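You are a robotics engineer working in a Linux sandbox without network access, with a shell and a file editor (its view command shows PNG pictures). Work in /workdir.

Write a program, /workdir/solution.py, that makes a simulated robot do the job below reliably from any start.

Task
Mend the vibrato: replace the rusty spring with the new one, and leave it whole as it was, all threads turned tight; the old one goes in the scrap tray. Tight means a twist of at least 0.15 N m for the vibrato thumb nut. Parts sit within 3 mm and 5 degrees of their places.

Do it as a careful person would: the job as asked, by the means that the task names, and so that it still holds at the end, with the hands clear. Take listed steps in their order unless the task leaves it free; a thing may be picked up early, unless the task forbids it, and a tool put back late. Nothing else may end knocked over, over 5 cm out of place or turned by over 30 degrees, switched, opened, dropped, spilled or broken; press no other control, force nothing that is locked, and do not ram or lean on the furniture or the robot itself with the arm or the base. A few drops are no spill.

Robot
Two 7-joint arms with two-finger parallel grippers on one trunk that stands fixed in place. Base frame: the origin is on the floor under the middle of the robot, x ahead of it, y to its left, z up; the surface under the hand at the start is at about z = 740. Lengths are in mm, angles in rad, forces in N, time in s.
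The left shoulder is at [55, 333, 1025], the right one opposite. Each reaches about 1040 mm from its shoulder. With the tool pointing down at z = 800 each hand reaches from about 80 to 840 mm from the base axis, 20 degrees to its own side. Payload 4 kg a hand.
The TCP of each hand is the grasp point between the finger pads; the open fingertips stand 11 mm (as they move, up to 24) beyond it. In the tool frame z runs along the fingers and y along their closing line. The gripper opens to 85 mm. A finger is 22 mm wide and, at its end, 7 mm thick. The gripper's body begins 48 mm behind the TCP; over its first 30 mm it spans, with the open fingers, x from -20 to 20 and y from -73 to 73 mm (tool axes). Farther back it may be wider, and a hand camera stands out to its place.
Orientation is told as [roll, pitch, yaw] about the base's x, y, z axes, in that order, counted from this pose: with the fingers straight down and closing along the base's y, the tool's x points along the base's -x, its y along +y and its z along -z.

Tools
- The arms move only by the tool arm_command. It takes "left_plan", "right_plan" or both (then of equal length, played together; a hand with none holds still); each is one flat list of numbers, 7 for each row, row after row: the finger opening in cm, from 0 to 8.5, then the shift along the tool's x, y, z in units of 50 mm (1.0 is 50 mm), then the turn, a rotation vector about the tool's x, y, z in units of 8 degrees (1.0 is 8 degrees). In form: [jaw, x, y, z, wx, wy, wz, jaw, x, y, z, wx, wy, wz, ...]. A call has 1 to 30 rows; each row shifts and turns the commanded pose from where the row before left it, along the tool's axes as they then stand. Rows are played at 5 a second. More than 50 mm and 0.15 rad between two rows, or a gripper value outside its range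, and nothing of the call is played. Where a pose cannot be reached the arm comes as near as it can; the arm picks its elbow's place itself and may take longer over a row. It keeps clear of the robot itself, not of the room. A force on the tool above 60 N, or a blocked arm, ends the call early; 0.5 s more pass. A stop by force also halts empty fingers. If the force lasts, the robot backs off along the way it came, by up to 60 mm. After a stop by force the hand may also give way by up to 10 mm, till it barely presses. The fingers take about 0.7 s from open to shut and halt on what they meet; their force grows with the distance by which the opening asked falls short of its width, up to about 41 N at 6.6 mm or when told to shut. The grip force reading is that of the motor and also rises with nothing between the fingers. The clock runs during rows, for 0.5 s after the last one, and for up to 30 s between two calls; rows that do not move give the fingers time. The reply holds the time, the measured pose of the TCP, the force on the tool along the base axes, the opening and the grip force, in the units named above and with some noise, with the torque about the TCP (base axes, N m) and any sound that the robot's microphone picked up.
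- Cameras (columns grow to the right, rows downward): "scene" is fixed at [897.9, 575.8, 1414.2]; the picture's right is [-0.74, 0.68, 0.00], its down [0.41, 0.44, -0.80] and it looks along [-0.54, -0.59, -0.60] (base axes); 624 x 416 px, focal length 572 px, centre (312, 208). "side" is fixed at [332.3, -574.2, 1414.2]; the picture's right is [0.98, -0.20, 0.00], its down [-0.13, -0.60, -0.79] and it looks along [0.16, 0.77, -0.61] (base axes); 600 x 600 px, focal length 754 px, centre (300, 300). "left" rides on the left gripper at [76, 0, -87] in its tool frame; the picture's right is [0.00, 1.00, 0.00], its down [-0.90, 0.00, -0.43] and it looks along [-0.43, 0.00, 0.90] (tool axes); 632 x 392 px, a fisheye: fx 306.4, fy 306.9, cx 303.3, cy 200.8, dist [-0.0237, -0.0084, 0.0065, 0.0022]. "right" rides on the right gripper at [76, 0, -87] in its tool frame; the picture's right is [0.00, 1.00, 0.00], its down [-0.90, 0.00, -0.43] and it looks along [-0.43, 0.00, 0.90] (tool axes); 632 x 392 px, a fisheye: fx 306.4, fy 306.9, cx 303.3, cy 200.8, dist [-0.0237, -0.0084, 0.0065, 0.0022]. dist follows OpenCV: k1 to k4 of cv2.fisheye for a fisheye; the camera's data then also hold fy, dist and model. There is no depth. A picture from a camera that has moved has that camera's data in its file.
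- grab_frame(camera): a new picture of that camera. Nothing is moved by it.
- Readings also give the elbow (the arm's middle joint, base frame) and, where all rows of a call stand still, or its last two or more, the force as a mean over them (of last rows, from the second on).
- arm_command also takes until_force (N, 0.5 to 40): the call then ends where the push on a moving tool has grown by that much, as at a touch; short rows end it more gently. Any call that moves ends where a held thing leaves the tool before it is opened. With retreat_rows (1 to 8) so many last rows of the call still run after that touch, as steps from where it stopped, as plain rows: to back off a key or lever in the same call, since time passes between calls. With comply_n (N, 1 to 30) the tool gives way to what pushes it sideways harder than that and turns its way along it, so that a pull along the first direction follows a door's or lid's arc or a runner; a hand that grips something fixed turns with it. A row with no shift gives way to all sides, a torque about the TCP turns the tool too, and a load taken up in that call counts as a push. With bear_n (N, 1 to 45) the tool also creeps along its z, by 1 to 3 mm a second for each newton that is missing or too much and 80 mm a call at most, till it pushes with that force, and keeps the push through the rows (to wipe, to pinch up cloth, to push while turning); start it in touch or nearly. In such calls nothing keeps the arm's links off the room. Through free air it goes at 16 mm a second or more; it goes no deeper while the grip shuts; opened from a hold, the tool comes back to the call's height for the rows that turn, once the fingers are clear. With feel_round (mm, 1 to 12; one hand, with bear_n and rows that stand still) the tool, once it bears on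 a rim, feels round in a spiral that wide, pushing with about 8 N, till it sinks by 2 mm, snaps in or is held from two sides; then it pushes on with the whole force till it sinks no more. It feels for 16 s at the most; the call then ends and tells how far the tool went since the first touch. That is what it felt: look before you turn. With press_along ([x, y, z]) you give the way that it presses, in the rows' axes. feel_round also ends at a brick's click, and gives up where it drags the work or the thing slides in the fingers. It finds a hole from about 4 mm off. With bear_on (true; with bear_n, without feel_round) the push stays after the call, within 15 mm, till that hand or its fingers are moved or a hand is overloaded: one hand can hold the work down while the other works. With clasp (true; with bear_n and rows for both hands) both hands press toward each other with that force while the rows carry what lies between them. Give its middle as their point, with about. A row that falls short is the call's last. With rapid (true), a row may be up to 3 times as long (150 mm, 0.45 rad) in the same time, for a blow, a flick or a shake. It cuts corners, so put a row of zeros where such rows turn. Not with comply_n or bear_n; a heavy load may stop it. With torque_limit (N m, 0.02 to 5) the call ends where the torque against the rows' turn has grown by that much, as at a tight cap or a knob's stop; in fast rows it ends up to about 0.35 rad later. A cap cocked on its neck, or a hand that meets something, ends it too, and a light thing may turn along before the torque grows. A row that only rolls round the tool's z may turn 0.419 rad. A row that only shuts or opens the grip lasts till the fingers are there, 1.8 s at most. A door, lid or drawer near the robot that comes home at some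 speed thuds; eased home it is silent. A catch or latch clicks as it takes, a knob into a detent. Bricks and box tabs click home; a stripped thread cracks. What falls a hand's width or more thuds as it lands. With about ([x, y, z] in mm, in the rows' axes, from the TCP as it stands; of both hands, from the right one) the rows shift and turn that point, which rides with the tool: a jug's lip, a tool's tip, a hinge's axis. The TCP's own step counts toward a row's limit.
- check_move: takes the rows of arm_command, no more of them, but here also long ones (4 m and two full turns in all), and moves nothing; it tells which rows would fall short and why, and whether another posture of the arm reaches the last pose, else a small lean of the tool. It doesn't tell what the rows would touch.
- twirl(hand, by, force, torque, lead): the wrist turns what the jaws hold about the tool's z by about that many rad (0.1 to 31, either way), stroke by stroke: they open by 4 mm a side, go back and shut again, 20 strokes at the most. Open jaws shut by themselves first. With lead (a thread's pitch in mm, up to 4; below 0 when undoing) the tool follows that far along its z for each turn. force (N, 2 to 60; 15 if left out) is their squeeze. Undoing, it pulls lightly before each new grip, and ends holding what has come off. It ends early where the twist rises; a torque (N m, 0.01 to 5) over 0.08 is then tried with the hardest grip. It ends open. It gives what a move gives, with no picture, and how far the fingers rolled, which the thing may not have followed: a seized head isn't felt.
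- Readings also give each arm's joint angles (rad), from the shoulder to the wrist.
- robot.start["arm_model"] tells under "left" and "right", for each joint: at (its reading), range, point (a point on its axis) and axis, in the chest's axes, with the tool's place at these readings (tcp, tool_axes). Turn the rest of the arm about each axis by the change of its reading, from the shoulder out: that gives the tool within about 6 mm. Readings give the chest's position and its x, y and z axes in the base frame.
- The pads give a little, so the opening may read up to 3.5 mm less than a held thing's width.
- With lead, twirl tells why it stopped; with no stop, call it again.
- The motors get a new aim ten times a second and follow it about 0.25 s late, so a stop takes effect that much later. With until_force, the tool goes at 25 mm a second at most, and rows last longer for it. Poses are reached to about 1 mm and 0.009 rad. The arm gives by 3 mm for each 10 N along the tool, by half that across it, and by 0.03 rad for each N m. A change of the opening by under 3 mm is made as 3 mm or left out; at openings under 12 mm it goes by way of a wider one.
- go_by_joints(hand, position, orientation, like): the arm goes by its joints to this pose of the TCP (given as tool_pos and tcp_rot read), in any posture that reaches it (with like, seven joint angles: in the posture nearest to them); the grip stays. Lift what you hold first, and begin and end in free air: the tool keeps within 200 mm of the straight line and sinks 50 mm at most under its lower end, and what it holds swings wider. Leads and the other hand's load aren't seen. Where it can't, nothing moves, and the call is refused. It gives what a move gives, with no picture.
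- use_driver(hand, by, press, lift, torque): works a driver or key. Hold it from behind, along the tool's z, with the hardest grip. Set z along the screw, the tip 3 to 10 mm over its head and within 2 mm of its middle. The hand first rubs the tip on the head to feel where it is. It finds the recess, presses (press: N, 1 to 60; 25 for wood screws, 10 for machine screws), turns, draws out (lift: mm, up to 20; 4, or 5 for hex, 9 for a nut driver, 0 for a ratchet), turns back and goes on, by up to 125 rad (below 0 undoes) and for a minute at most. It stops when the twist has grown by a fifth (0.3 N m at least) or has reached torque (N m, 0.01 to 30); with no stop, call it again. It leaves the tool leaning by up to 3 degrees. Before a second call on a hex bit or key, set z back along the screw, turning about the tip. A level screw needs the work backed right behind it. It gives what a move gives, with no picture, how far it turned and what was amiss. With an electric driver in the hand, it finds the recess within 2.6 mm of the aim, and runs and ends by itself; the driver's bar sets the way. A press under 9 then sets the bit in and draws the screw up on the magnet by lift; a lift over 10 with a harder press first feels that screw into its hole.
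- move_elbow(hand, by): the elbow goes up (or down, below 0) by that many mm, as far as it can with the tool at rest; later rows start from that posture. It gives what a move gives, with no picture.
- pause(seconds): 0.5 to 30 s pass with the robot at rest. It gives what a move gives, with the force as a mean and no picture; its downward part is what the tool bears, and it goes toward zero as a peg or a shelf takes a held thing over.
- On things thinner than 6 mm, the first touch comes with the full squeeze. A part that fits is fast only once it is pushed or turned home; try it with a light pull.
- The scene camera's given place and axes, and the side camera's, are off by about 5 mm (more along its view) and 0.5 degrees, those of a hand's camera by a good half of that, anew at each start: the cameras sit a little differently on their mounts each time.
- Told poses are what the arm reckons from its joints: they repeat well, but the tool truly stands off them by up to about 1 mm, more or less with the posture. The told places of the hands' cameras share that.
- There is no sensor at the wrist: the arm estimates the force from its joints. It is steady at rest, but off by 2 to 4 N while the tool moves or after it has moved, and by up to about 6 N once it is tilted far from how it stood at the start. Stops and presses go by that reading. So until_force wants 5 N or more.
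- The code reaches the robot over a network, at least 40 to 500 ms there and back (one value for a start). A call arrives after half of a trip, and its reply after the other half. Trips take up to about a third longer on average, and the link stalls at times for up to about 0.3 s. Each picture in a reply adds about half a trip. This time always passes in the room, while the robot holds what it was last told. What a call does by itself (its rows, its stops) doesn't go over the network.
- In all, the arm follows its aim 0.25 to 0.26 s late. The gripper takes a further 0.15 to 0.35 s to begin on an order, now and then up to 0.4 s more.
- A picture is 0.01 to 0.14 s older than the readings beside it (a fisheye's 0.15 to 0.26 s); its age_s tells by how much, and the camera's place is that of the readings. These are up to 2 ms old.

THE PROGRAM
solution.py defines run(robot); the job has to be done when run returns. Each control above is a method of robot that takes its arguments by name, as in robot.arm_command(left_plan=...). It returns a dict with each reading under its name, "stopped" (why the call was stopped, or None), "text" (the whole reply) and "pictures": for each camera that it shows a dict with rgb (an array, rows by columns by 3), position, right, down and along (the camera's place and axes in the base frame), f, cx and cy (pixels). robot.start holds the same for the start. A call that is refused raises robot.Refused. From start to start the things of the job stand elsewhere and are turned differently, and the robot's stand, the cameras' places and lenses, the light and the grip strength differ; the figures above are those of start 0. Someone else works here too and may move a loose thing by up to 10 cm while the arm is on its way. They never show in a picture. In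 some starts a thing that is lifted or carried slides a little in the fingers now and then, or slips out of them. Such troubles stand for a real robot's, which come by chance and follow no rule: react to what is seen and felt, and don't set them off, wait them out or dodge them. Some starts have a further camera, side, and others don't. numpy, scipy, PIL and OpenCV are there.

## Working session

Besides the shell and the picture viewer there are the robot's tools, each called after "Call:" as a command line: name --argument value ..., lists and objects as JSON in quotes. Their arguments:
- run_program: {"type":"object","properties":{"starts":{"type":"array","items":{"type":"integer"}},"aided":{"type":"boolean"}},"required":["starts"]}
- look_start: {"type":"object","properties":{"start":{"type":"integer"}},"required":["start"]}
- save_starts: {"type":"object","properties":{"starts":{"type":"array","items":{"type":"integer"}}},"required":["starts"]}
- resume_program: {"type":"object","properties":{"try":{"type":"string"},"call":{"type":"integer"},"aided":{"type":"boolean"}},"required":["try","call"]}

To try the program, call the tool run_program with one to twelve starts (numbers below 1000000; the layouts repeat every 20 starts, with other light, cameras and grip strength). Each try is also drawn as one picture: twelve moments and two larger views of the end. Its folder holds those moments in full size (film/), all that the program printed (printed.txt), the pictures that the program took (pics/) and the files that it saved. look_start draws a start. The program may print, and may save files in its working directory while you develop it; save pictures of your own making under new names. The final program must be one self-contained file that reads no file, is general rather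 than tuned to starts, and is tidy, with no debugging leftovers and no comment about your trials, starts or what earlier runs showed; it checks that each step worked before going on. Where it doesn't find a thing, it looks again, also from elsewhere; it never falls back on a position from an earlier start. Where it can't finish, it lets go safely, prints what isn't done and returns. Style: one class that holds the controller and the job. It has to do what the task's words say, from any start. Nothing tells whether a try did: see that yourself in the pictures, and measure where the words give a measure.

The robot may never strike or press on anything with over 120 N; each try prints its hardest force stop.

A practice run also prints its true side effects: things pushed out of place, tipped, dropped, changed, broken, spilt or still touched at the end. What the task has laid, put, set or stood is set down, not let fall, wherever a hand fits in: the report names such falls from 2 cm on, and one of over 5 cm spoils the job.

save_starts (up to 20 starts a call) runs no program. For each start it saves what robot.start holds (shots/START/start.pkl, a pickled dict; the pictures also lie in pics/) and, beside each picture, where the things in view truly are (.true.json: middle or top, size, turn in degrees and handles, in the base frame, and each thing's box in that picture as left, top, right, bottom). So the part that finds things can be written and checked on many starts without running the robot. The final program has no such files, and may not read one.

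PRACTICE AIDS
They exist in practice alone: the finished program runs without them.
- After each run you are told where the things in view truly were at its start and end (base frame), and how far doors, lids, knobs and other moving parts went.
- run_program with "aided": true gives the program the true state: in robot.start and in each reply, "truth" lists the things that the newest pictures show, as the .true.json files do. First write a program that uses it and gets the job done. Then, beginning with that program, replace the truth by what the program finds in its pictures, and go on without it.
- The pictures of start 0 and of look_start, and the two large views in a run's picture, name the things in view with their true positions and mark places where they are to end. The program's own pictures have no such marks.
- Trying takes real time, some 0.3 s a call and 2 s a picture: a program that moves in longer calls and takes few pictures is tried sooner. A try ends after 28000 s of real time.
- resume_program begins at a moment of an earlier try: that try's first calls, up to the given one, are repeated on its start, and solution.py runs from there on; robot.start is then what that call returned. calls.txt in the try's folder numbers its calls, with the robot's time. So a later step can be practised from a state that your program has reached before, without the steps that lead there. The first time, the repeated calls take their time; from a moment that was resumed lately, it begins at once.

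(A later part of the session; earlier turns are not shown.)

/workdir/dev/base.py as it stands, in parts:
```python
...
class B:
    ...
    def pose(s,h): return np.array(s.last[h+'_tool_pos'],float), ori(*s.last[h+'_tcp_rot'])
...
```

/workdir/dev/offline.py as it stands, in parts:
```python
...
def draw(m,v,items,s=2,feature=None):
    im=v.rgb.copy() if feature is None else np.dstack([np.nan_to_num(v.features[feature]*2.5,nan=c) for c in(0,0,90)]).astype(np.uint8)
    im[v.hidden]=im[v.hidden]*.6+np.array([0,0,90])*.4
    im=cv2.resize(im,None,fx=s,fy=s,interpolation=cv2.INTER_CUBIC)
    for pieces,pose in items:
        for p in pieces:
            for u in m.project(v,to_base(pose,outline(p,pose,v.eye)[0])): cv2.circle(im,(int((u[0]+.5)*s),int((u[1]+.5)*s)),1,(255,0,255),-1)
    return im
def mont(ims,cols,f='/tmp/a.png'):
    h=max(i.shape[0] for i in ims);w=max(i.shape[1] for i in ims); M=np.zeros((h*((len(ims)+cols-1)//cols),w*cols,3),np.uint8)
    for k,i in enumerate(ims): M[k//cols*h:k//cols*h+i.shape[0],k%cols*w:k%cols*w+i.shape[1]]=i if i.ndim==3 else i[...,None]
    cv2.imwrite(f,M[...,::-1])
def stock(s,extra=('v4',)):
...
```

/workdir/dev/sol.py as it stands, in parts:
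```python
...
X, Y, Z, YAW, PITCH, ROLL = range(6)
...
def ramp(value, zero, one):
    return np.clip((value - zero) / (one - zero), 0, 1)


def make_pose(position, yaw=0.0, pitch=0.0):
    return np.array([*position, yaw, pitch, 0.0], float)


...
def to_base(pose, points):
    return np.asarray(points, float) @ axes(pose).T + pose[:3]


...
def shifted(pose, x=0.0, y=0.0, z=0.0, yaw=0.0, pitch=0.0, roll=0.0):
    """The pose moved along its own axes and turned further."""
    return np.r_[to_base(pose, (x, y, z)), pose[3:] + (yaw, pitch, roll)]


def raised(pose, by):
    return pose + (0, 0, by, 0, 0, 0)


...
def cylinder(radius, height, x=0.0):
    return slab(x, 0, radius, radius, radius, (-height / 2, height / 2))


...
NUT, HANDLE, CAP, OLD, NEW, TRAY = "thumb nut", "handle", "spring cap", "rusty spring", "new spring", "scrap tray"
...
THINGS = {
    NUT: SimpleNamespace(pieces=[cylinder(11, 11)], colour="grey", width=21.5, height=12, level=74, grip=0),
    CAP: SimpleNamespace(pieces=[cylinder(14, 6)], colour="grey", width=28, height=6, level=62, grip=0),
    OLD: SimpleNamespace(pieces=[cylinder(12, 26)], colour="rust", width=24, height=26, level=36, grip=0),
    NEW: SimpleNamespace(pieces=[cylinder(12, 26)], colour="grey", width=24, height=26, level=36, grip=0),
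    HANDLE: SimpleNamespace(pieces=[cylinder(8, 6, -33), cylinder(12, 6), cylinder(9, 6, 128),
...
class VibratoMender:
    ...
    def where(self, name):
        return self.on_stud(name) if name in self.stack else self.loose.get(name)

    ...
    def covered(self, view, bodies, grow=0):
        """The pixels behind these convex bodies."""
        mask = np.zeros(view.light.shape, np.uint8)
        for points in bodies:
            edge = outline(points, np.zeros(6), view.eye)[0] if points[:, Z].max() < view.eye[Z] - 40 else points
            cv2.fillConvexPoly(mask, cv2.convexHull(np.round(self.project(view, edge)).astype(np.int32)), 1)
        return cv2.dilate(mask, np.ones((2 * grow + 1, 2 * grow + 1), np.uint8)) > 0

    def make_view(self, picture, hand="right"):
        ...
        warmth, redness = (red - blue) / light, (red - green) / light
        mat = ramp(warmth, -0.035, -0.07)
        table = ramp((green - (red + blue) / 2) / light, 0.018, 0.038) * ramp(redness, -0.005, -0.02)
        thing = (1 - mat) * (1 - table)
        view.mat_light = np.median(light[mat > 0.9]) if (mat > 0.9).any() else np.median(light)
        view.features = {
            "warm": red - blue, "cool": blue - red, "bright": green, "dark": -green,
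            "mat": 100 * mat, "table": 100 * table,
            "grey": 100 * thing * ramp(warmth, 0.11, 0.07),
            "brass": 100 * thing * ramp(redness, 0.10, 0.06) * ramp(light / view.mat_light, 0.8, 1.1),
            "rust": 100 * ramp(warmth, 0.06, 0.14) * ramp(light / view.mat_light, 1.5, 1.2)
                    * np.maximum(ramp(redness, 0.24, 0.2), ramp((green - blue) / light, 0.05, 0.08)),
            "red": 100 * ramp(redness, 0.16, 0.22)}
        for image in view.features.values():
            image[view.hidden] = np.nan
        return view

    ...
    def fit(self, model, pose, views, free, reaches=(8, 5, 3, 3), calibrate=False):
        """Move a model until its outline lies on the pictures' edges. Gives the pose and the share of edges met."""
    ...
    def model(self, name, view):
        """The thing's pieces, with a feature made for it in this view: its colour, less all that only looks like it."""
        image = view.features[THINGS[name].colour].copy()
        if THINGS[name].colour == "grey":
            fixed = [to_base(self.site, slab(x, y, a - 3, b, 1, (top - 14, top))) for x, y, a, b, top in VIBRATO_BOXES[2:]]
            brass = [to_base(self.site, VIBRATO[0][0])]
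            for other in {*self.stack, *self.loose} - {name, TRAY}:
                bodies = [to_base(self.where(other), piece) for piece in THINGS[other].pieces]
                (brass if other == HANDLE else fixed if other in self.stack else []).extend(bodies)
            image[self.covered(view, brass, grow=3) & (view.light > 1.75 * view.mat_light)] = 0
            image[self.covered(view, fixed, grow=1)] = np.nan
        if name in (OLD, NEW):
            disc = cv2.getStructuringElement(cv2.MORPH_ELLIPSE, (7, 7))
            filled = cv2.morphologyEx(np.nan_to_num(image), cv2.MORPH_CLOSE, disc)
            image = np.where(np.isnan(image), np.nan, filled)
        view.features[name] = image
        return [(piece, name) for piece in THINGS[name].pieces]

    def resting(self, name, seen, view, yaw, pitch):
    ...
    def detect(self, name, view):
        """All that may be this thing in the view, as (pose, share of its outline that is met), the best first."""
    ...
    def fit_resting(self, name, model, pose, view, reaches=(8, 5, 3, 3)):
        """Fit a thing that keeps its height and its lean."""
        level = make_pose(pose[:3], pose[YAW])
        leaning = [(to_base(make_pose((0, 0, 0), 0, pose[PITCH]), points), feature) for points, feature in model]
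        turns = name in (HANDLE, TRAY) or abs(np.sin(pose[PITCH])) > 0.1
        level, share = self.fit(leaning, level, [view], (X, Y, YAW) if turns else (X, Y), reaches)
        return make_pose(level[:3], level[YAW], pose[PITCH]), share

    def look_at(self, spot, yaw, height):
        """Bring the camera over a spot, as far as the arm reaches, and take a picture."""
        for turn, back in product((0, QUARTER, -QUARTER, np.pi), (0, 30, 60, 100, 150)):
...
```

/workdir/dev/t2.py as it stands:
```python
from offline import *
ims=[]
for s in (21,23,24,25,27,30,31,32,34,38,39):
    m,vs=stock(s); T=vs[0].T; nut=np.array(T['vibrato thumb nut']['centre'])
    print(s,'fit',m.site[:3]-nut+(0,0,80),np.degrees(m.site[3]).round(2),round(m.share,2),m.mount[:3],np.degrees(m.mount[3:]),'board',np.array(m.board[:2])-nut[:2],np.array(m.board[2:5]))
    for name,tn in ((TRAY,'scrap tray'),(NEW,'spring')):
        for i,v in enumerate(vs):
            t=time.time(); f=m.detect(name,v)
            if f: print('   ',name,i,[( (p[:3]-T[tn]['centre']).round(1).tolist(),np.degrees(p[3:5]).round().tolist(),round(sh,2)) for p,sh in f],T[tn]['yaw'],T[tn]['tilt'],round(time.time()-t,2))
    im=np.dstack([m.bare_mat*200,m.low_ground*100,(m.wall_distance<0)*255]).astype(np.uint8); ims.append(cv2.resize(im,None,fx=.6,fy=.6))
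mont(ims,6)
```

```bash
cd /workdir/dev; python - <<'E'
from offline import *
m,vs=stock(21)
for t in vs[0].T.values(): print(t)
E
sed -i "s/'scrap tray'/'red scrap dish'/" t2.py; python t2.py
```

```text
{'name': 'spring', 'centre': [368.0, -131.0, 766.0], 'size': [24.0, 24.0, 26.0], 'yaw': 97.0, 'tilt': 0, 'foot_top_z': [753.0, 779.0]}
{'name': 'spring cap', 'centre': [370.0, 5.0, 818.0], 'size': [28.0, 28.0, 6.0], 'yaw': -90.0, 'tilt': 0, 'foot_top_z': [815.0, 821.0]}
{'name': 'vibrato handle', 'centre': [370.0, 53.0, 824.0], 'size': [178.0, 24.0, 6.0], 'yaw': -90.0, 'tilt': 0, 'foot_top_z': [821.0, 827.0]}
{'name': 'vibrato thumb nut', 'centre': [370.0, 5.0, 833.0], 'size': [22.0, 22.0, 12.0], 'yaw': -90.0, 'tilt': 0, 'foot_top_z': [827.0, 839.0]}
{'name': 'rusty spring', 'centre': [370.0, 5.0, 802.0], 'size': [24.0, 24.0, 26.0], 'yaw': -90.0, 'tilt': 0, 'foot_top_z': [789.0, 815.0]}
{'name': 'scrap tray', 'top': [273.0, 18.0, 757.0], 'size': [96.0, 72.0], 'yaw': 98.0}
{'name': 'spring vibrato', 'centre': [396.0, 10.0, 793.0], 'size': [200.0, 120.0, 81.0], 'yaw': -90.0, 'tilt': 0, 'foot_top_z': [753.0, 834.0]}
{'name': 'vibrato work board', 'centre': [376.0, 35.0, 750.0], 'size': [620.0, 300.0, 20.0], 'yaw': -90.0, 'tilt': 0, 'foot_top_z': [740.0, 760.0]}
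{'name': 'red scrap dish', 'centre': [273.0, 18.0, 766.0], 'size': [110.0, 85.0, 26.0], 'yaw': 98.0, 'tilt': 0, 'foot_top_z': [753.0, 779.0]}
{'name': 'vibrato leaflet', 'centre': [706.0, -83.0, 873.0], 'size': [420.0, 193.0, 265.0], 'yaw': -82.0, 'tilt': 0, 'foot_top_z': [740.0, 1005.0]}
{'name': 'flannel', 'centre': [665.0, 333.0, 760.0], 'corners': [[588.0, 414.0, 758.0], [670.0, 209.0, 754.0], [779.0, 294.0, 766.0], [735.0, 430.0, 741.0]], 'top_z': 796.0, 'own_corners': [[660.0, 436.0, 741.0], [599.0, 326.0, 742.0], [670.0, 209.0, 754.0], [735.0, 430.0, 741.0]], 'lies_open': 0.3}
21 fit [1.07 0.65 0.  ] 89.3 0.89 [ 0.11 -1.91 -2.18] [-0.09 -0.14  0.68] board [ 8.69 31.15] [  1.56 305.78 147.71]
    scrap tray 1 [([-1.0, 1.7, 0.0], [98.0, 0.0], 0.64)] 98.0 0 0.03
    scrap tray 2 [([-1.9, 1.6, 0.0], [97.0, 0.0], 0.54)] 98.0 0 0.03
    scrap tray 3 [([-0.6, 2.5, 0.0], [98.0, 0.0], 0.52)] 98.0 0 0.03
    new spring 0 [([-0.0, -0.2, -1.0], [109.0, 90.0], 0.78), ([-144.4, -89.2, -1.0], [89.0, 90.0], 0.5), ([24.5, 62.0, 35.0], [0.0, 90.0], 0.44)] 97.0 0 0.23
    new spring 1 [([-0.8, 0.6, 0.0], [0.0, 0.0], 0.84), ([78.5, -26.0, -1.0], [126.0, 90.0], 0.59), ([51.6, 67.7, 35.0], [-4.0, 90.0], 0.53), ([-119.5, 69.5, -1.0], [89.0, 90.0], 0.5)] 97.0 0 0.21
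    new spring 2 [([-0.6, 0.5, 0.0], [0.0, 0.0], 0.97), ([163.0, 332.5, -1.0], [91.0, 90.0], 0.45), ([-20.4, 183.8, 29.0], [98.0, 90.0], 0.44)] 97.0 0 0.13
    new spring 4 [([1.5, 0.2, 0.0], [0.0, 0.0], 0.59), ([59.4, 61.2, 35.0], [88.0, 90.0], 0.56), ([-6.9, 409.6, -1.0], [93.0, 90.0], 0.45), ([-39.3, 97.3, 29.0], [90.0, 90.0], 0.41), ([76.2, -31.2, 0.0], [0.0, 0.0], 0.41)] 97.0 0 0.24
23 fit [0.32 1.96 0.  ] 89.63 0.91 [ 0.79 -0.62  4.22] [ 0.18 -0.02 -0.11] board [ 7. 33.] [  0. 147. 306.]
    scrap tray 0 [([-0.8, -1.8, 0.0], [129.0, 0.0], 0.53)] -51.0 0 0.02
    scrap tray 1 [([-4.9, 2.8, 0.0], [129.0, 0.0], 0.66)] -51.0 0 0.03
    scrap tray 2 [([-1.9, -1.9, 0.0], [128.0, 0.0], 0.53)] -51.0 0 0.03
    scrap tray 4 [([0.2, 1.9, 0.0], [129.0, 0.0], 1.0)] -51.0 0 0.02
    new spring 0 [([-334.8, -17.5, 13.0], [91.0, 90.0], 0.45), ([-68.1, -47.2, 13.0], [-1.0, 90.0], 0.41), ([-256.2, -44.7, 13.0], [128.0, 90.0], 0.41)] -86.0 90 0.24
    new spring 2 [([-203.6, 258.2, 43.0], [90.0, 90.0], 0.45), ([-32.0, 14.1, 13.0], [89.0, 90.0], 0.45)] -86.0 90 0.22
    new spring 3 [([-53.5, 191.7, 13.0], [90.0, 90.0], 0.41)] -86.0 90 0.17
    new spring 4 [([-192.3, 413.8, 14.0], [0.0, 0.0], 0.6), ([0.8, -0.6, 0.0], [18.0, 90.0], 0.5)] -86.0 90 0.14
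24 fit [-0.47 -1.34  0.  ] 90.66 0.92 [-1.49  1.03  4.65] [-0.14  0.07 -0.81] board [ 5.24 28.33] [  0.01 148.11 306.83]
    scrap tray 0 [([4.7, -4.9, 0.0], [6.0, 0.0], 0.52)] -175.0 0 0.03
    scrap tray 1 [([-6.6, -18.7, 0.0], [96.0, 0.0], 0.66)] -175.0 0 0.03
    scrap tray 2 [([3.4, -5.2, 0.0], [6.0, 0.0], 0.54)] -175.0 0 0.02
    new spring 0 [([1.3, -0.5, 0.0], [0.0, 0.0], 0.96), ([-117.5, -94.3, -1.0], [-5.0, 90.0], 0.47), ([-203.0, -125.3, -1.0], [179.0, 90.0], 0.45), ([13.0, 447.7, -1.0], [93.0, 90.0], 0.44), ([19.3, -49.8, -1.0], [91.0, 90.0], 0.44), ([-110.0, 79.4, 35.0], [-0.0, 90.0], 0.41)] -172.0 0 0.26
    new spring 1 [([-33.4, -9.4, -1.0], [121.0, 90.0], 0.58)] -172.0 0 0.15
    new spring 2 [([1.6, -0.7, 0.0], [0.0, 0.0], 0.91), ([-124.9, 209.0, 35.0], [90.0, 90.0], 0.48), ([47.9, -38.5, -1.0], [91.0, 90.0], 0.45), ([-225.8, -86.1, -1.0], [92.0, 90.0], 0.41)] -172.0 0 0.25
    new spring 4 [([-124.2, 368.3, -1.0], [87.0, 90.0], 0.76), ([-0.8, -0.4, 0.0], [0.0, 0.0], 0.66), ([-47.7, 82.9, 35.0], [18.0, 90.0], 0.47), ([-39.5, -13.8, 0.0], [0.0, 0.0], 0.47)] -172.0 0 0.21
25 fit [0.36 0.99 0.  ] 91.11 0.89 [-1.29 -0.73 -3.11] [-0.24  0.39 -0.9 ] board [ 4.88 30.24] [  0.02 147.59 304.74]
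    scrap tray 0 [([4.3, -3.9, 0.0], [91.0, 0.0], 0.61)] -90.0 0 0.02
    scrap tray 2 [([1.7, -4.6, 0.0], [91.0, 0.0], 0.58)] -90.0 0 0.02
    scrap tray 4 [([0.5, -1.2, 0.0], [91.0, 0.0], 0.65)] -90.0 0 0.02
    new spring 0 [([-296.1, -67.3, 12.0], [12.0, 90.0], 0.5), ([-153.7, 326.0, 12.0], [92.0, 90.0], 0.44), ([-146.6, 109.1, 48.0], [1.0, 90.0], 0.44)] 118.0 0 0.28
    new spring 2 [([-4.4, -15.5, -1.0], [91.0, 90.0], 0.55), ([-181.7, 133.0, 48.0], [144.0, 90.0], 0.52), ([-304.0, -69.4, 12.0], [-87.0, 90.0], 0.5), ([-183.1, 232.3, 48.0], [92.0, 90.0], 0.42)] 118.0 0 0.23
    new spring 4 [([-115.8, 108.4, 48.0], [92.0, 90.0], 0.53), ([-95.7, 16.7, 13.0], [0.0, 0.0], 0.44)] 118.0 0 0.19
27 fit [ 0.99 -0.47  0.  ] 91.1 0.89 [-1.82  0.16 -1.97] [ 0.1   0.78 -0.85] board [ 6.5  30.12] [  0.02 148.88 307.46]
    scrap tray 0 [([4.5, -5.6, 0.0], [91.0, 0.0], 0.62)] -90.0 0 0.03
    scrap tray 2 [([2.4, -5.8, 0.0], [91.0, 0.0], 0.56)] -90.0 0 0.03
    scrap tray 4 [([0.6, -2.9, 0.0], [91.0, 0.0], 0.57)] -90.0 0 0.02
    new spring 0 [([5.6, -0.2, 0.0], [0.0, 0.0], 0.78), ([-27.4, 395.4, -1.0], [91.0, 90.0], 0.59), ([7.4, 179.8, 35.0], [86.0, 90.0], 0.54), ([106.8, 500.3, -1.0], [93.0, 90.0], 0.5), ([-166.2, 23.9, -1.0], [-88.0, 90.0], 0.47), ([-11.3, 179.9, 35.0], [80.0, 90.0], 0.46), ([115.1, 20.0, -1.0], [91.0, 90.0], 0.45), ([81.3, 536.8, -1.0], [92.0, 90.0], 0.41), ([-99.6, 41.4, -1.0], [92.0, 90.0], 0.41)] -146.0 0 0.45
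    new spring 1 [([6.8, -2.7, -1.0], [95.0, 90.0], 0.68), ([-23.6, 252.9, 35.0], [17.0, 90.0], 0.54), ([24.5, 293.9, 35.0], [92.0, 90.0], 0.5)] -146.0 0 0.24
    new spring 2 [([16.2, 250.0, 36.0], [0.0, 0.0], 0.53), ([-177.1, 11.2, -1.0], [-89.0, 90.0], 0.5), ([110.3, 473.6, -1.0], [92.0, 90.0], 0.48), ([-185.7, 304.5, -1.0], [91.0, 90.0], 0.45), ([-165.0, 530.7, -1.0], [90.0, 90.0], 0.41)] -146.0 0 0.28
    new spring 3 [([-8.1, 175.6, 35.0], [1.0, 90.0], 0.78), ([-24.2, 634.8, -14.0], [-25.0, 90.0], 0.5), ([-12.4, 176.8, 36.0], [0.0, 0.0], 0.47)] -146.0 0 0.25
    new spring 4 [([3.0, -0.3, 0.0], [0.0, 0.0], 0.79), ([-47.5, 508.3, -1.0], [44.0, 90.0], 0.45), ([-165.4, 103.5, -1.0], [91.0, 90.0], 0.44)] -146.0 0 0.17
30 fit [ 0.06 -0.96  0.  ] 90.31 0.92 [-1.38  2.   -1.13] [-0.27  0.04 -0.29] board [ 5.93 29.39] [  0.01 147.58 306.2 ]
    scrap tray 0 [([2.8, -5.0, 0.0], [162.0, 0.0], 0.53)] -19.0 0 0.03
    scrap tray 1 [([-13.3, -13.3, 0.0], [72.0, 0.0], 0.68)] -19.0 0 0.02
    scrap tray 2 [([0.3, -4.3, 0.0], [162.0, 0.0], 0.55)] -19.0 0 0.03
    scrap tray 4 [([0.1, -0.8, 0.0], [161.0, 0.0], 0.95)] -19.0 0 0.02
    new spring 0 [([0.9, -0.7, 0.0], [0.0, 0.0], 0.72), ([92.1, 122.3, -1.0], [91.0, 90.0], 0.56), ([-68.3, -224.8, -1.0], [91.0, 90.0], 0.5), ([71.1, -78.5, 35.0], [5.0, 90.0], 0.44), ([228.6, 242.1, -1.0], [-89.0, 90.0], 0.43), ([109.5, -78.7, 35.0], [181.0, 90.0], 0.41)] 98.0 0 0.34
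    new spring 1 [([0.4, -1.0, 0.0], [0.0, 0.0], 0.72), ([81.4, -387.8, -14.0], [-27.0, 90.0], 0.45)] 98.0 0 0.14
    new spring 2 [([-126.2, 356.1, -14.0], [89.0, 90.0], 0.75), ([-1.1, -0.9, -1.0], [2.0, 90.0], 0.75), ([235.1, -214.8, -1.0], [90.0, 90.0], 0.5), ([-66.8, 261.8, -1.0], [90.0, 90.0], 0.45), ([201.7, -280.3, -1.0], [-4.0, 90.0], 0.45), ([-66.1, 68.6, -1.0], [91.0, 90.0], 0.41)] 98.0 0 0.27
    new spring 3 [([0.4, -1.5, 0.0], [0.0, 0.0], 0.75)] 98.0 0 0.11
    new spring 4 [([111.6, -255.0, -1.0], [-17.0, 90.0], 0.6), ([148.5, -171.6, 0.0], [0.0, 0.0], 0.44)] 98.0 0 0.14
31 fit [-1.   0.9  0. ] 89.76 0.91 [-2.97  1.36 -6.17] [0.26 0.11 0.19] board [ 5. 32.] [  1.57 307.   147.  ]
    scrap tray 0 [([0.5, -2.8, 0.0], [37.0, 0.0], 0.47)] 38.0 0 0.02
    scrap tray 2 [([-1.5, -5.0, 0.0], [38.0, 0.0], 0.69)] 38.0 0 0.02
    new spring 0 [([-2.2, 1.2, 0.0], [0.0, 0.0], 0.88), ([-282.4, 296.5, -1.0], [91.0, 90.0], 0.5), ([-283.4, -141.5, -1.0], [91.0, 90.0], 0.5), ([17.2, -179.1, 0.0], [0.0, 0.0], 0.45)] -179.0 0 0.27
    new spring 1 [([-133.4, -210.1, -1.0], [4.0, 90.0], 0.56)] -179.0 0 0.17
    new spring 2 [([-1.6, 0.8, 0.0], [0.0, 0.0], 0.65), ([-338.7, -297.0, -14.0], [-129.0, 90.0], 0.55), ([2.9, -145.0, -1.0], [89.0, 90.0], 0.41)] -179.0 0 0.23
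    new spring 3 [([-2.0, 0.5, 0.0], [0.0, 0.0], 0.69)] -179.0 0 0.1
    new spring 4 [([-0.4, 0.1, 0.0], [0.0, 0.0], 0.62)] -179.0 0 0.1
32 fit [ 0.72 -1.39  0.  ] 90.46 0.92 [-0.13  2.64  6.46] [ 0.28  0.23 -0.48] board [ 6.87 28.89] [  0.01 147.67 306.74]
    scrap tray 0 [([2.4, -5.3, 0.0], [8.0, 0.0], 0.49)] -171.0 0 0.02
    scrap tray 1 [([2.1, -5.4, 0.0], [189.0, 0.0], 0.71)] -171.0 0 0.02
    scrap tray 2 [([1.1, -5.5, 0.0], [9.0, 0.0], 0.52)] -171.0 0 0.02
    scrap tray 4 [([1.2, -1.8, 0.0], [9.0, 0.0], 0.95)] -171.0 0 0.02
    new spring 0 [([-136.8, 252.7, -1.0], [91.0, 90.0], 0.56), ([-132.6, -137.3, -1.0], [6.0, 90.0], 0.56), ([-129.1, 33.8, 35.0], [-0.0, 90.0], 0.47), ([-299.9, 340.6, -1.0], [90.0, 90.0], 0.45)] -144.0 0 0.17
    new spring 2 [([-360.9, 467.0, -13.0], [0.0, 0.0], 0.55), ([-92.5, 111.6, 36.0], [0.0, 0.0], 0.47), ([2.7, 339.2, -1.0], [90.0, 90.0], 0.45), ([7.7, -88.0, -1.0], [89.0, 90.0], 0.45)] -144.0 0 0.25
    new spring 3 [([1.7, 0.1, 0.0], [0.0, 0.0], 0.84)] -144.0 0 0.12
    new spring 4 [([1.0, -0.0, -1.0], [33.0, 90.0], 0.66), ([-162.1, 318.6, 0.0], [0.0, 0.0], 0.6)] -144.0 0 0.16
34 fit [-0.26  0.58  0.  ] 90.13 0.89 [ 0.39 -1.45 -2.72] [ 0.23  0.34 -0.28] board [ 6. 30.] [  1.57 305.   146.  ]
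    scrap tray 0 [([0.7, -3.0, 0.0], [90.0, 0.0], 0.67)] -90.0 0 0.02
    scrap tray 2 [([-2.4, -3.2, 0.0], [90.0, 0.0], 0.58)] -90.0 0 0.02
    scrap tray 4 [([-1.0, 0.5, 0.0], [90.0, 0.0], 0.68)] -90.0 0 0.02
    new spring 0 [([192.2, -106.2, -14.0], [-42.0, 90.0], 0.7), ([-161.9, 437.6, -1.0], [89.0, 90.0], 0.5), ([-159.8, -0.7, -1.0], [91.0, 90.0], 0.45), ([6.4, 141.1, 35.0], [1.0, 90.0], 0.44)] 123.0 0 0.22
    new spring 1 [([1.1, 1.8, 0.0], [0.0, 0.0], 0.5)] 123.0 0 0.12
    new spring 2 [([0.5, -0.4, 0.0], [0.0, 0.0], 0.62)] 123.0 0 0.1
    new spring 4 [([1.2, 3.0, 0.0], [0.0, 0.0], 0.62), ([-23.3, 367.6, 0.0], [0.0, 0.0], 0.45), ([-149.5, -26.2, -1.0], [91.0, 90.0], 0.41)] 123.0 0 0.18
38 fit [-1.15  1.22  0.  ] 90.19 0.9 [ 0.91 -0.53 -2.79] [0.   0.05 0.1 ] board [ 5. 31.] [  1.57 306.   147.  ]
    scrap tray 0 [([0.2, -2.8, 0.0], [82.0, 0.0], 0.54)] 82.0 0 0.03
    scrap tray 1 [([-1.8, -2.5, 0.0], [81.0, 0.0], 0.75)] 82.0 0 0.02
    scrap tray 2 [([-0.7, -2.4, 0.0], [82.0, 0.0], 0.69)] 82.0 0 0.02
    scrap tray 4 [([-1.1, 1.1, 0.0], [82.0, 0.0], 1.0)] 82.0 0 0.02
    new spring 0 [([-120.7, 98.3, 48.0], [86.0, 90.0], 0.72), ([-315.3, -69.1, 12.0], [90.0, 90.0], 0.55), ([-316.9, 399.8, 12.0], [90.0, 90.0], 0.5), ([-254.6, 495.3, 12.0], [179.0, 90.0], 0.45), ([-285.2, -118.8, 12.0], [-1.0, 90.0], 0.45), ([-230.9, -88.6, 12.0], [-3.0, 90.0], 0.41)] 150.0 0 0.39
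    new spring 1 [([-116.6, -76.6, 12.0], [81.0, 90.0], 0.44)] 150.0 0 0.17
    new spring 2 [([-377.4, 572.5, -1.0], [183.0, 90.0], 0.64), ([-12.8, 390.0, 12.0], [89.0, 90.0], 0.42), ([-242.5, -90.3, 12.0], [2.0, 90.0], 0.41)] 150.0 0 0.19
    new spring 3 [([-133.1, 561.8, -1.0], [-26.0, 90.0], 0.5), ([-123.8, 93.7, 49.0], [0.0, 0.0], 0.44)] 150.0 0 0.21
    new spring 4 [([0.9, 2.0, 0.0], [0.0, 0.0], 0.5)] 150.0 0 0.09
39 fit [-1.25 -1.01  0.  ] 90.05 0.91 [-1.8   1.38 -3.33] [-0.11  0.43  0.21] board [ 5. 30.] [ -0. 147. 307.]
    scrap tray 0 [([0.2, -4.1, 0.0], [117.0, 0.0], 0.49)] -63.0 0 0.03
    scrap tray 1 [([-2.1, -5.0, 0.0], [117.0, 0.0], 0.73)] -63.0 0 0.02
    scrap tray 2 [([-2.2, -5.1, 0.0], [117.0, 0.0], 0.54)] -63.0 0 0.02
    scrap tray 4 [([-1.2, -1.0, 0.0], [117.0, 0.0], 1.0)] -63.0 0 0.03
    new spring 0 [([66.0, -229.9, -14.0], [83.0, 90.0], 0.75), ([-289.4, -133.6, -1.0], [90.0, 90.0], 0.45)] -123.0 0 0.26
    new spring 1 [([-88.8, -301.8, -14.0], [28.0, 90.0], 0.45)] -123.0 0 0.16
    new spring 2 [([14.5, -87.5, -1.0], [90.0, 90.0], 0.5)] -123.0 0 0.13
    new spring 3 [([-2.1, -0.0, 0.0], [0.0, 0.0], 0.75), ([-115.4, 480.9, -14.0], [-26.0, 90.0], 0.45)] -123.0 0 0.16
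    new spring 4 [([-1.6, -1.5, 0.0], [0.0, 0.0], 0.69)] -123.0 0 0.12
```

```bash
cd /workdir/dev; cat > t3.py <<'E'
from offline import *
ims=[]
for s,i in ((21,4),(23,4),(25,4),(38,4)):
    m,vs=stock(s); v=vs[i]; f=m.detect(NEW,v)
    it=[(THINGS[NEW].pieces,p) for p,_ in f]
    ims+=[draw(m,v,it,1.25),draw(m,v,it,1.25,NEW)]
mont(ims,2)
E
python t3.py
```

```text
(no output)
```

View /tmp/a.png

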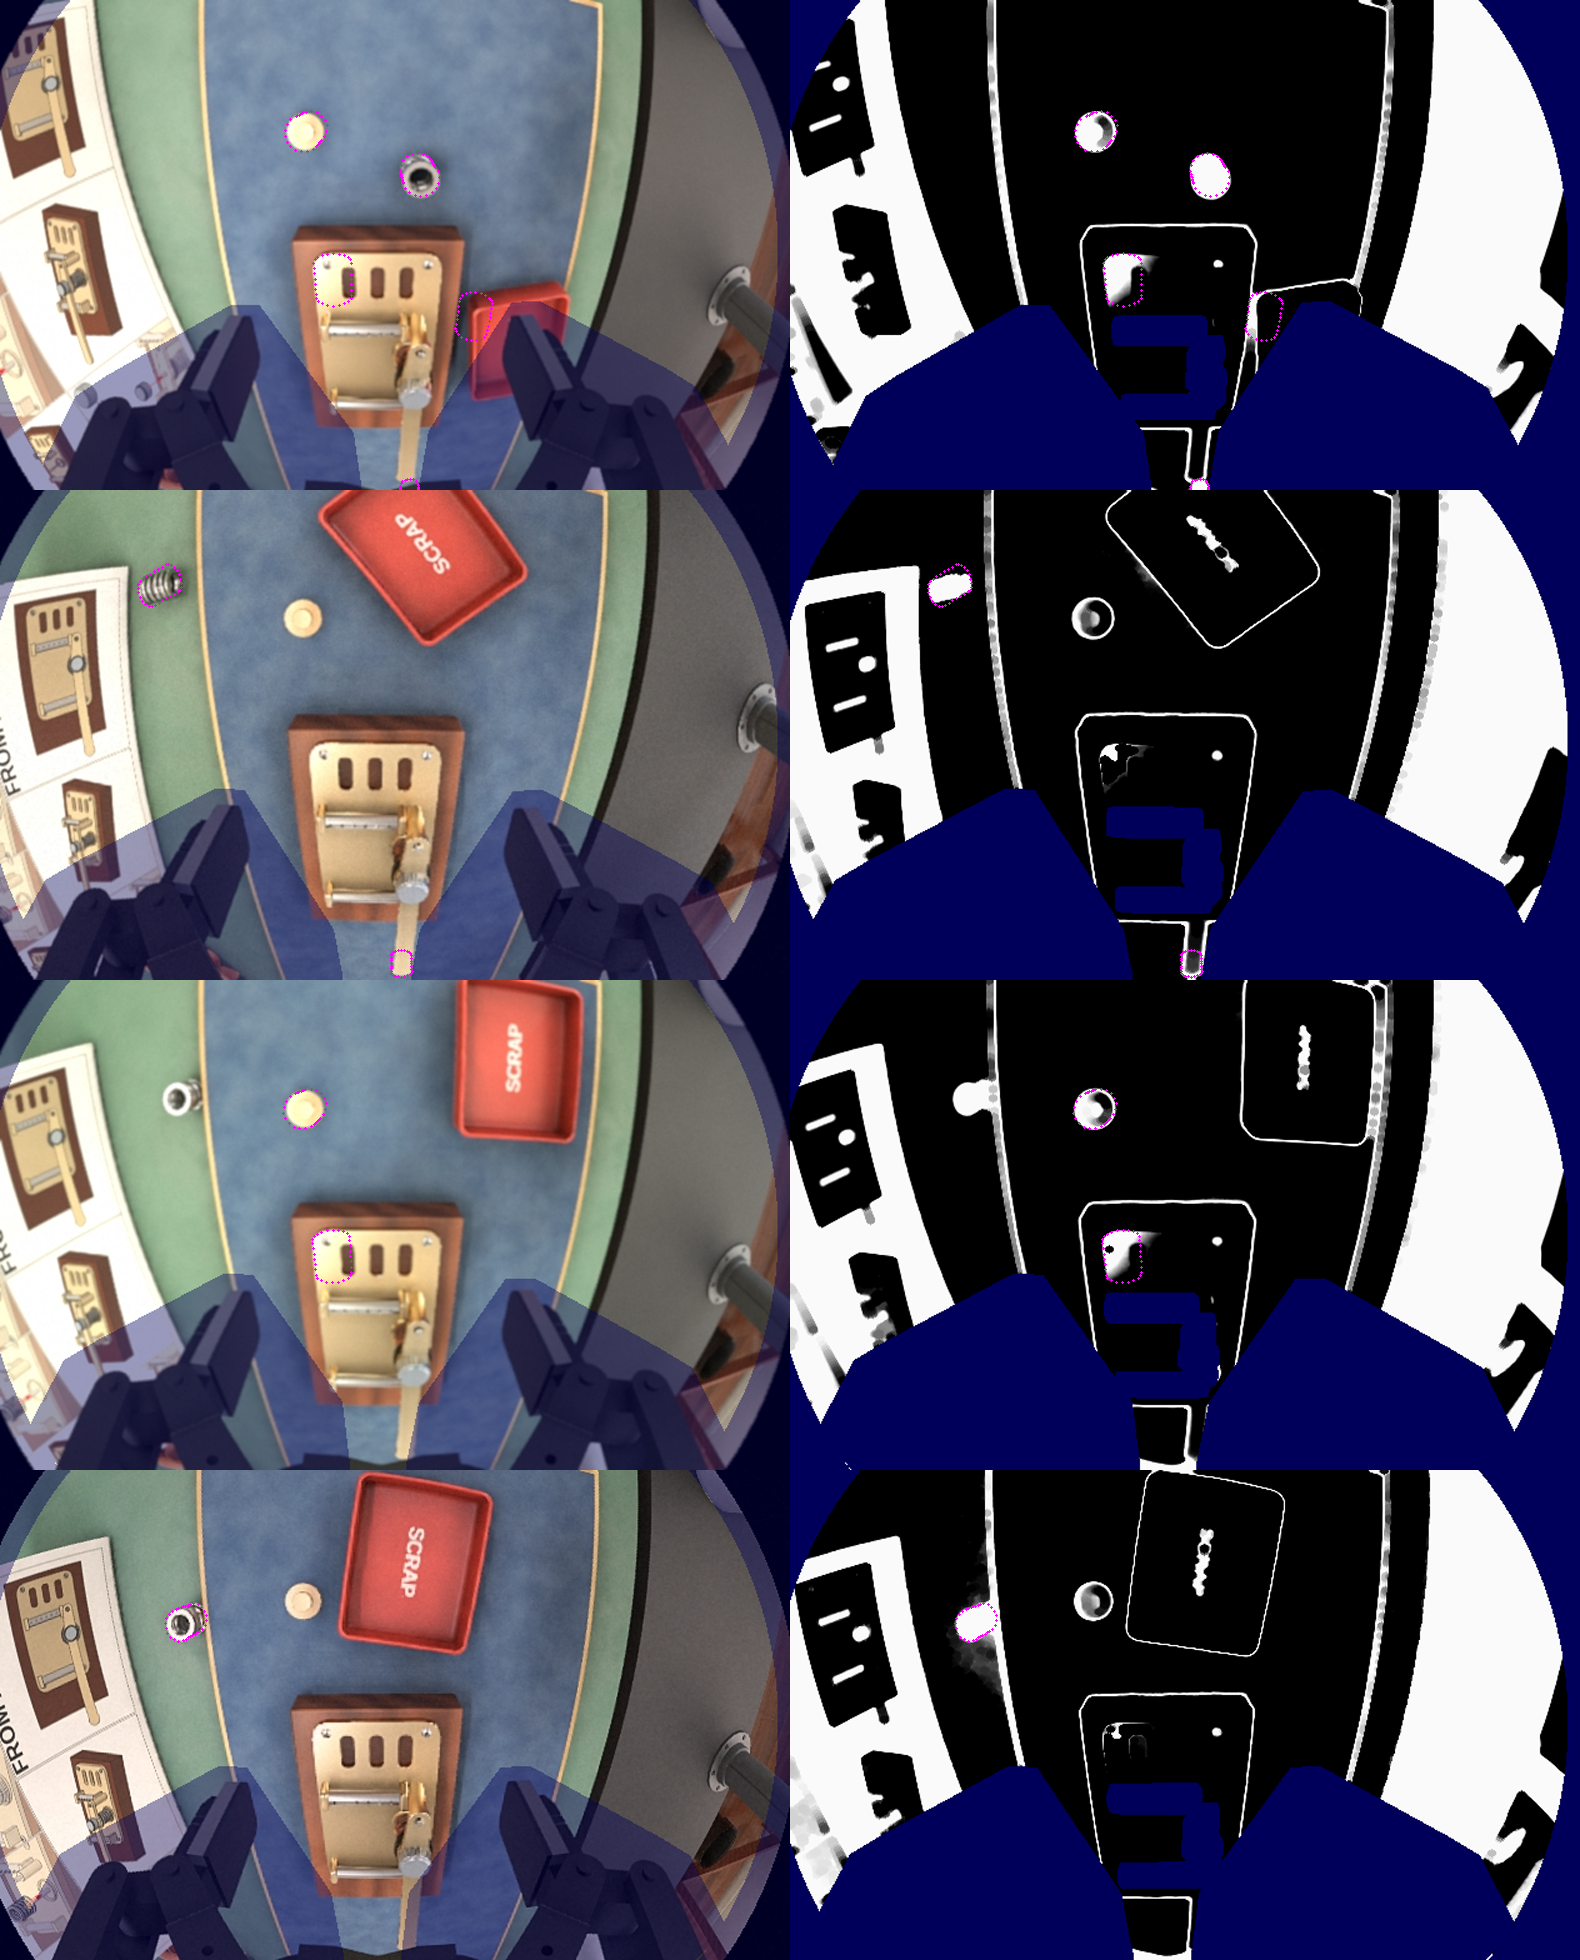

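```bash
cd /workdir/dev; cat > t4.py <<'E'
from offline import *
def stat(v,m,pts,shr=2):
    mk=m.covered(v,[pts]); mk=cv2.erode(mk.astype(np.uint8),np.ones((2*shr+1,2*shr+1),np.uint8))>0; mk&=~v.hidden
    if mk.sum()<10: return '   -  '
    p=v.rgb[mk].astype(float); L=p.sum(1)+30; w=(p[:,0]-p[:,2])/L; g=(p[:,1]-(p[:,0]+p[:,2])/2)/L
    return f"w{np.percentile(w,10):5.2f},{np.median(w):5.2f},{np.percentile(w,90):5.2f} g{np.median(g):6.3f} L{np.percentile(L,10)/v.mat_light:.1f},{np.median(L)/v.mat_light:.1f},{np.percentile(L,90)/v.mat_light:.1f}"
for s in (21,23,24,25,27,30,31,32,34,38,39):
    m,vs=stock(s); v=vs[4]; T=vs[0].T
    p=v.rgb[v.features['mat']>95].astype(float); q=v.rgb[v.features['table']>95].astype(float)
    print(s,'mat',np.median(p,0),'tab',np.median(q,0),'| spring',stat(v,m,to_base(make_pose(T['spring']['centre']),cylinder(11,22))),'| peg',stat(v,m,to_base(shifted(m.site,-165,-76,2),cylinder(12,2))),'| nut',stat(v,m,to_base(raised(m.site,85),cylinder(11,1))))
E
python t4.py
```

```text
21 mat [116. 136. 161.] tab [154. 179. 150.] | spring w-0.05, 0.03, 0.04 g-0.004 L0.2,0.9,1.4 | peg w 0.04, 0.08, 0.12 g 0.026 L1.5,1.6,1.7 | nut w-0.01,-0.01, 0.02 g-0.004 L1.2,1.2,1.3
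23 mat [103. 120. 141.] tab [139. 162. 132.] | spring w 0.02, 0.04, 0.06 g 0.006 L0.6,1.1,1.6 | peg w 0.08, 0.12, 0.17 g 0.024 L1.5,1.7,1.8 | nut w-0.02,-0.01,-0.00 g-0.003 L1.4,1.4,1.5
24 mat [101. 123. 148.] tab [133. 158. 134.] | spring w-0.00, 0.01, 0.02 g 0.000 L0.7,1.2,1.9 | peg w 0.05, 0.08, 0.13 g 0.020 L1.5,1.7,1.8 | nut w-0.03,-0.02,-0.01 g 0.000 L1.3,1.3,1.4
25 mat [112. 136. 155.] tab [148. 177. 143.] | spring w 0.01, 0.03, 0.06 g 0.008 L0.6,1.1,1.8 | peg w 0.05, 0.07, 0.12 g 0.034 L1.6,1.7,1.7 | nut w-0.01,-0.01, 0.02 g 0.006 L1.3,1.3,1.3
27 mat [ 82. 104. 131.] tab [107. 133. 115.] | spring w-0.14,-0.03,-0.00 g-0.001 L0.2,0.6,1.8 | peg w 0.07, 0.10, 0.12 g 0.013 L1.6,1.8,1.9 | nut w-0.04,-0.03,-0.01 g 0.002 L1.2,1.3,1.3
30 mat [ 98. 117. 142.] tab [138. 164. 139.] | spring w-0.00, 0.00, 0.01 g 0.000 L1.1,1.5,1.9 | peg w 0.06, 0.08, 0.13 g 0.022 L1.6,1.8,1.9 | nut w-0.02,-0.02,-0.01 g-0.001 L1.4,1.4,1.4
31 mat [ 94. 117. 143.] tab [123. 150. 125.] | spring w-0.01,-0.00, 0.02 g 0.002 L0.6,1.1,1.9 | peg w 0.10, 0.13, 0.15 g 0.022 L1.5,1.7,1.8 | nut w-0.04,-0.04,-0.03 g 0.001 L1.4,1.4,1.4
32 mat [ 82.  97. 119.] tab [114. 138. 116.] | spring w-0.01, 0.01, 0.03 g-0.004 L0.7,1.2,2.1 | peg w 0.11, 0.13, 0.15 g 0.010 L1.5,1.8,1.9 | nut w-0.03,-0.03,-0.01 g-0.006 L1.4,1.4,1.5
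34 mat [104. 119. 141.] tab [137. 155. 128.] | spring w-0.06, 0.03, 0.05 g-0.005 L0.2,0.4,1.4 | peg w 0.08, 0.11, 0.16 g 0.026 L1.6,1.8,1.8 | nut w-0.01,-0.01, 0.00 g-0.006 L1.3,1.3,1.4
38 mat [ 91. 107. 133.] tab [125. 147. 129.] | spring w 0.02, 0.03, 0.07 g-0.005 L0.5,1.0,2.0 | peg w 0.08, 0.10, 0.13 g 0.005 L1.5,1.8,1.9 | nut w-0.01,-0.01,-0.00 g-0.008 L1.3,1.4,1.4
39 mat [ 83.  97. 116.] tab [115. 136. 112.] | spring w-0.01, 0.01, 0.04 g-0.001 L0.5,1.2,2.2 | peg w 0.11, 0.13, 0.16 g 0.016 L1.6,1.8,1.9 | nut w-0.02,-0.01,-0.01 g-0.002 L1.4,1.4,1.5
```

```bash
cd /workdir/dev; python - <<'E'
s=open('sol.py').read()
s=s.replace('''            "grey": 100 * thing * ramp(warmth, 0.11, 0.07),''','''            "grey": 100 * thing * ramp(warmth + 0.04 * ramp(light / view.mat_light, 1.3, 1.6), 0.10, 0.07),''')
s=s.replace('''        if name in (OLD, NEW):
            disc = cv2.getStructuringElement(cv2.MORPH_ELLIPSE, (7, 7))
            filled = cv2.morphologyEx(np.nan_to_num(image), cv2.MORPH_CLOSE, disc)
            image = np.where(np.isnan(image), np.nan, filled)
        view.features[name] = image
''','''        disc = cv2.getStructuringElement(cv2.MORPH_ELLIPSE, (7, 7))
        cleaned = np.nan_to_num(image)
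        for operation in (cv2.MORPH_CLOSE, cv2.MORPH_OPEN) if name in (OLD, NEW, TRAY) else (cv2.MORPH_OPEN,):
            cleaned = cv2.morphologyEx(cleaned, operation, disc)
        view.features[name] = np.where(np.isnan(image), np.nan, cleaned)
''')
s=s.replace('''        level, share = self.fit(leaning, level, [view], (X, Y, YAW) if turns else (X, Y), reaches)
        return make_pose(level[:3], level[YAW], pose[PITCH]), share
''','''        level, share = self.fit(leaning, level, [view], (X, Y, YAW) if turns else (X, Y), reaches)
        inside = view.features[name][self.covered(view, [to_base(level, points) for points, _ in leaning])]
        inside = inside[np.isfinite(inside)]
        return make_pose(level[:3], level[YAW], pose[PITCH]), share * ramp(inside.sum() / (len(inside) + 10), 40, 75)
''')
open('sol.py','w').write(s)
E
python t2.py | grep -v tray | cut -c1-230
```

```text
21 fit [1.07 0.65 0.  ] 89.3 0.89 [ 0.11 -1.91 -2.18] [-0.09 -0.14  0.68] board [ 8.69 31.15] [  1.56 305.78 147.71]
    new spring 0 [([-0.2, -0.3, -1.0], [107.0, 90.0], np.float32(0.78))] 97.0 0 0.11
    new spring 1 [([-0.8, 1.0, 0.0], [0.0, 0.0], np.float32(0.84))] 97.0 0 0.14
    new spring 2 [([-0.6, 0.5, 0.0], [0.0, 0.0], np.float32(0.97))] 97.0 0 0.15
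    new spring 4 [([1.5, 0.2, 0.0], [0.0, 0.0], np.float32(0.59))] 97.0 0 0.29
23 fit [0.32 1.96 0.  ] 89.63 0.91 [ 0.79 -0.62  4.22] [ 0.18 -0.02 -0.11] board [ 7. 33.] [  0. 147. 306.]
    new spring 3 [([96.1, 341.2, 0.0], [24.0, 90.0], np.float32(0.53))] -86.0 90 0.15
24 fit [-0.47 -1.34  0.  ] 90.66 0.92 [-1.49  1.03  4.65] [-0.14  0.07 -0.81] board [ 5.24 28.33] [  0.01 148.11 306.83]
    new spring 0 [([1.4, -0.5, 0.0], [0.0, 0.0], np.float32(0.96))] -172.0 0 0.1
    new spring 2 [([1.6, -0.8, 0.0], [0.0, 0.0], np.float32(0.91))] -172.0 0 0.09
    new spring 4 [([-0.8, -0.4, 0.0], [0.0, 0.0], np.float32(0.66))] -172.0 0 0.06
25 fit [0.36 0.99 0.  ] 91.11 0.89 [-1.29 -0.73 -3.11] [-0.24  0.39 -0.9 ] board [ 4.88 30.24] [  0.02 147.59 304.74]
    new spring 1 [([-162.1, -226.1, -1.0], [-25.0, 90.0], np.float32(0.5))] 118.0 0 0.13
    new spring 3 [([-143.0, 589.4, -1.0], [-26.0, 90.0], np.float32(0.55))] 118.0 0 0.12
    new spring 4 [([2.5, 3.9, 0.0], [0.0, 0.0], np.float32(0.78)), ([-131.1, 457.7, 12.0], [-23.0, 90.0], np.float32(0.5))] 118.0 0 0.14
27 fit [ 0.99 -0.47  0.  ] 91.1 0.89 [-1.82  0.16 -1.97] [ 0.1   0.78 -0.85] board [ 6.5  30.12] [  0.02 148.88 307.46]
    new spring 0 [([5.8, -0.3, 0.0], [0.0, 0.0], np.float32(0.81))] -146.0 0 0.24
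    new spring 1 [([6.5, -2.0, 0.0], [0.0, 0.0], np.float32(0.58)), ([-36.2, -158.2, -14.0], [-23.0, 90.0], np.float32(0.5))] -146.0 0 0.16
    new spring 2 [([5.7, -3.0, 0.0], [0.0, 0.0], np.float32(0.72))] -146.0 0 0.1
    new spring 3 [([-22.9, 634.4, -14.0], [-24.0, 90.0], np.float32(0.5)), ([-66.5, 634.0, -14.0], [28.0, 90.0], np.float32(0.5))] -146.0 0 0.12
    new spring 4 [([3.0, -0.3, 0.0], [0.0, 0.0], np.float32(0.66)), ([-47.9, 508.2, -1.0], [52.0, 90.0], np.float32(0.5))] -146.0 0 0.08
30 fit [ 0.06 -0.96  0.  ] 90.31 0.92 [-1.38  2.   -1.13] [-0.27  0.04 -0.29] board [ 5.93 29.39] [  0.01 147.58 306.2 ]
    new spring 0 [([0.8, -0.7, 0.0], [0.0, 0.0], np.float32(0.72))] 98.0 0 0.07
    new spring 1 [([0.4, -1.0, 0.0], [0.0, 0.0], np.float32(0.72)), ([78.2, -386.4, -14.0], [-25.0, 90.0], np.float32(0.5))] 98.0 0 0.11
    new spring 2 [([0.7, -0.9, 0.0], [0.0, 0.0], np.float32(0.62)), ([-133.0, 364.4, -14.0], [-10.0, 90.0], np.float32(0.55))] 98.0 0 0.12
    new spring 3 [([0.4, -1.5, 0.0], [0.0, 0.0], np.float32(0.78))] 98.0 0 0.06
31 fit [-1.   0.9  0. ] 89.76 0.91 [-2.97  1.36 -6.17] [0.26 0.11 0.19] board [ 5. 32.] [  1.57 307.   147.  ]
    new spring 0 [([-2.2, 1.2, 0.0], [0.0, 0.0], np.float32(0.91))] -179.0 0 0.08
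    new spring 1 [([-1.1, 1.1, 0.0], [0.0, 0.0], np.float32(0.72))] -179.0 0 0.11
    new spring 2 [([-1.7, 0.7, 0.0], [0.0, 0.0], np.float32(0.65)), ([-339.1, -296.4, -13.0], [0.0, 0.0], np.float32(0.55))] -179.0 0 0.11
    new spring 3 [([-2.0, 0.4, 0.0], [0.0, 0.0], np.float32(0.66))] -179.0 0 0.08
    new spring 4 [([-0.3, 0.1, 0.0], [0.0, 0.0], np.float32(0.66))] -179.0 0 0.06
32 fit [ 0.72 -1.39  0.  ] 90.46 0.92 [-0.13  2.64  6.46] [ 0.28  0.23 -0.48] board [ 6.87 28.89] [  0.01 147.67 306.74]
    new spring 3 [([1.7, 0.2, 0.0], [0.0, 0.0], np.float32(0.8))] -144.0 0 0.18
    new spring 4 [([1.0, -0.0, -1.0], [33.0, 90.0], np.float32(0.66))] -144.0 0 0.16
34 fit [-0.26  0.58  0.  ] 90.13 0.89 [ 0.39 -1.45 -2.72] [ 0.23  0.34 -0.28] board [ 6. 30.] [  1.57 305.   146.  ]
    new spring 0 [([229.5, 244.2, -14.0], [84.0, 90.0], np.float32(0.44)), ([0.3, 3.8, 0.0], [0.0, 0.0], np.float32(0.41))] 123.0 0 0.37
    new spring 1 [([1.0, 1.7, 0.0], [0.0, 0.0], np.float32(0.5))] 123.0 0 0.16
    new spring 2 [([0.5, -0.5, 0.0], [0.0, 0.0], np.float32(0.62))] 123.0 0 0.17
    new spring 4 [([1.2, 3.0, 0.0], [0.0, 0.0], np.float32(0.62))] 123.0 0 0.24
38 fit [-1.15  1.22  0.  ] 90.19 0.9 [ 0.91 -0.53 -2.79] [0.   0.05 0.1 ] board [ 5. 31.] [  1.57 306.   147.  ]
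    new spring 1 [([-113.6, -238.4, -1.0], [24.0, 90.0], np.float32(0.5))] 150.0 0 0.14
    new spring 2 [([-372.2, 563.8, -1.0], [92.0, 90.0], np.float32(0.63))] 150.0 0 0.13
    new spring 3 [([-132.8, 561.6, -1.0], [-27.0, 90.0], np.float32(0.55)), ([-178.8, 563.4, -1.0], [208.0, 90.0], np.float32(0.45)), ([67.1, 284.5, 0.0], [0.0, 0.0], np.float32(0.42))] 150.0 0 0.16
    new spring 4 [([0.9, 1.9, 0.0], [0.0, 0.0], np.float32(0.53)), ([-122.3, 436.0, 12.0], [-26.0, 90.0], np.float32(0.5))] 150.0 0 0.09
39 fit [-1.25 -1.01  0.  ] 90.05 0.91 [-1.8   1.38 -3.33] [-0.11  0.43  0.21] board [ 5. 30.] [ -0. 147. 307.]
    new spring 0 [([66.1, -229.5, -14.0], [84.0, 90.0], np.float32(0.8)), ([114.5, 107.0, -13.0], [0.0, 0.0], np.float32(0.5))] -123.0 0 0.16
    new spring 1 [([0.5, -1.2, -1.0], [133.0, 90.0], np.float32(0.95)), ([-134.9, -304.8, -14.0], [-25.0, 90.0], np.float32(0.5))] -123.0 0 0.14
    new spring 3 [([-2.1, 0.0, 0.0], [0.0, 0.0], np.float32(0.69)), ([-105.1, 476.1, -14.0], [-26.0, 90.0], np.float32(0.5))] -123.0 0 0.11
    new spring 4 [([-1.6, -1.4, 0.0], [0.0, 0.0], np.float32(0.72)), ([-137.8, 349.3, -1.0], [34.0, 90.0], np.float32(0.5)), ([109.8, 113.1, -14.0], [31.0, 90.0], np.float32(0.48))] -123.0 0 0.13
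```

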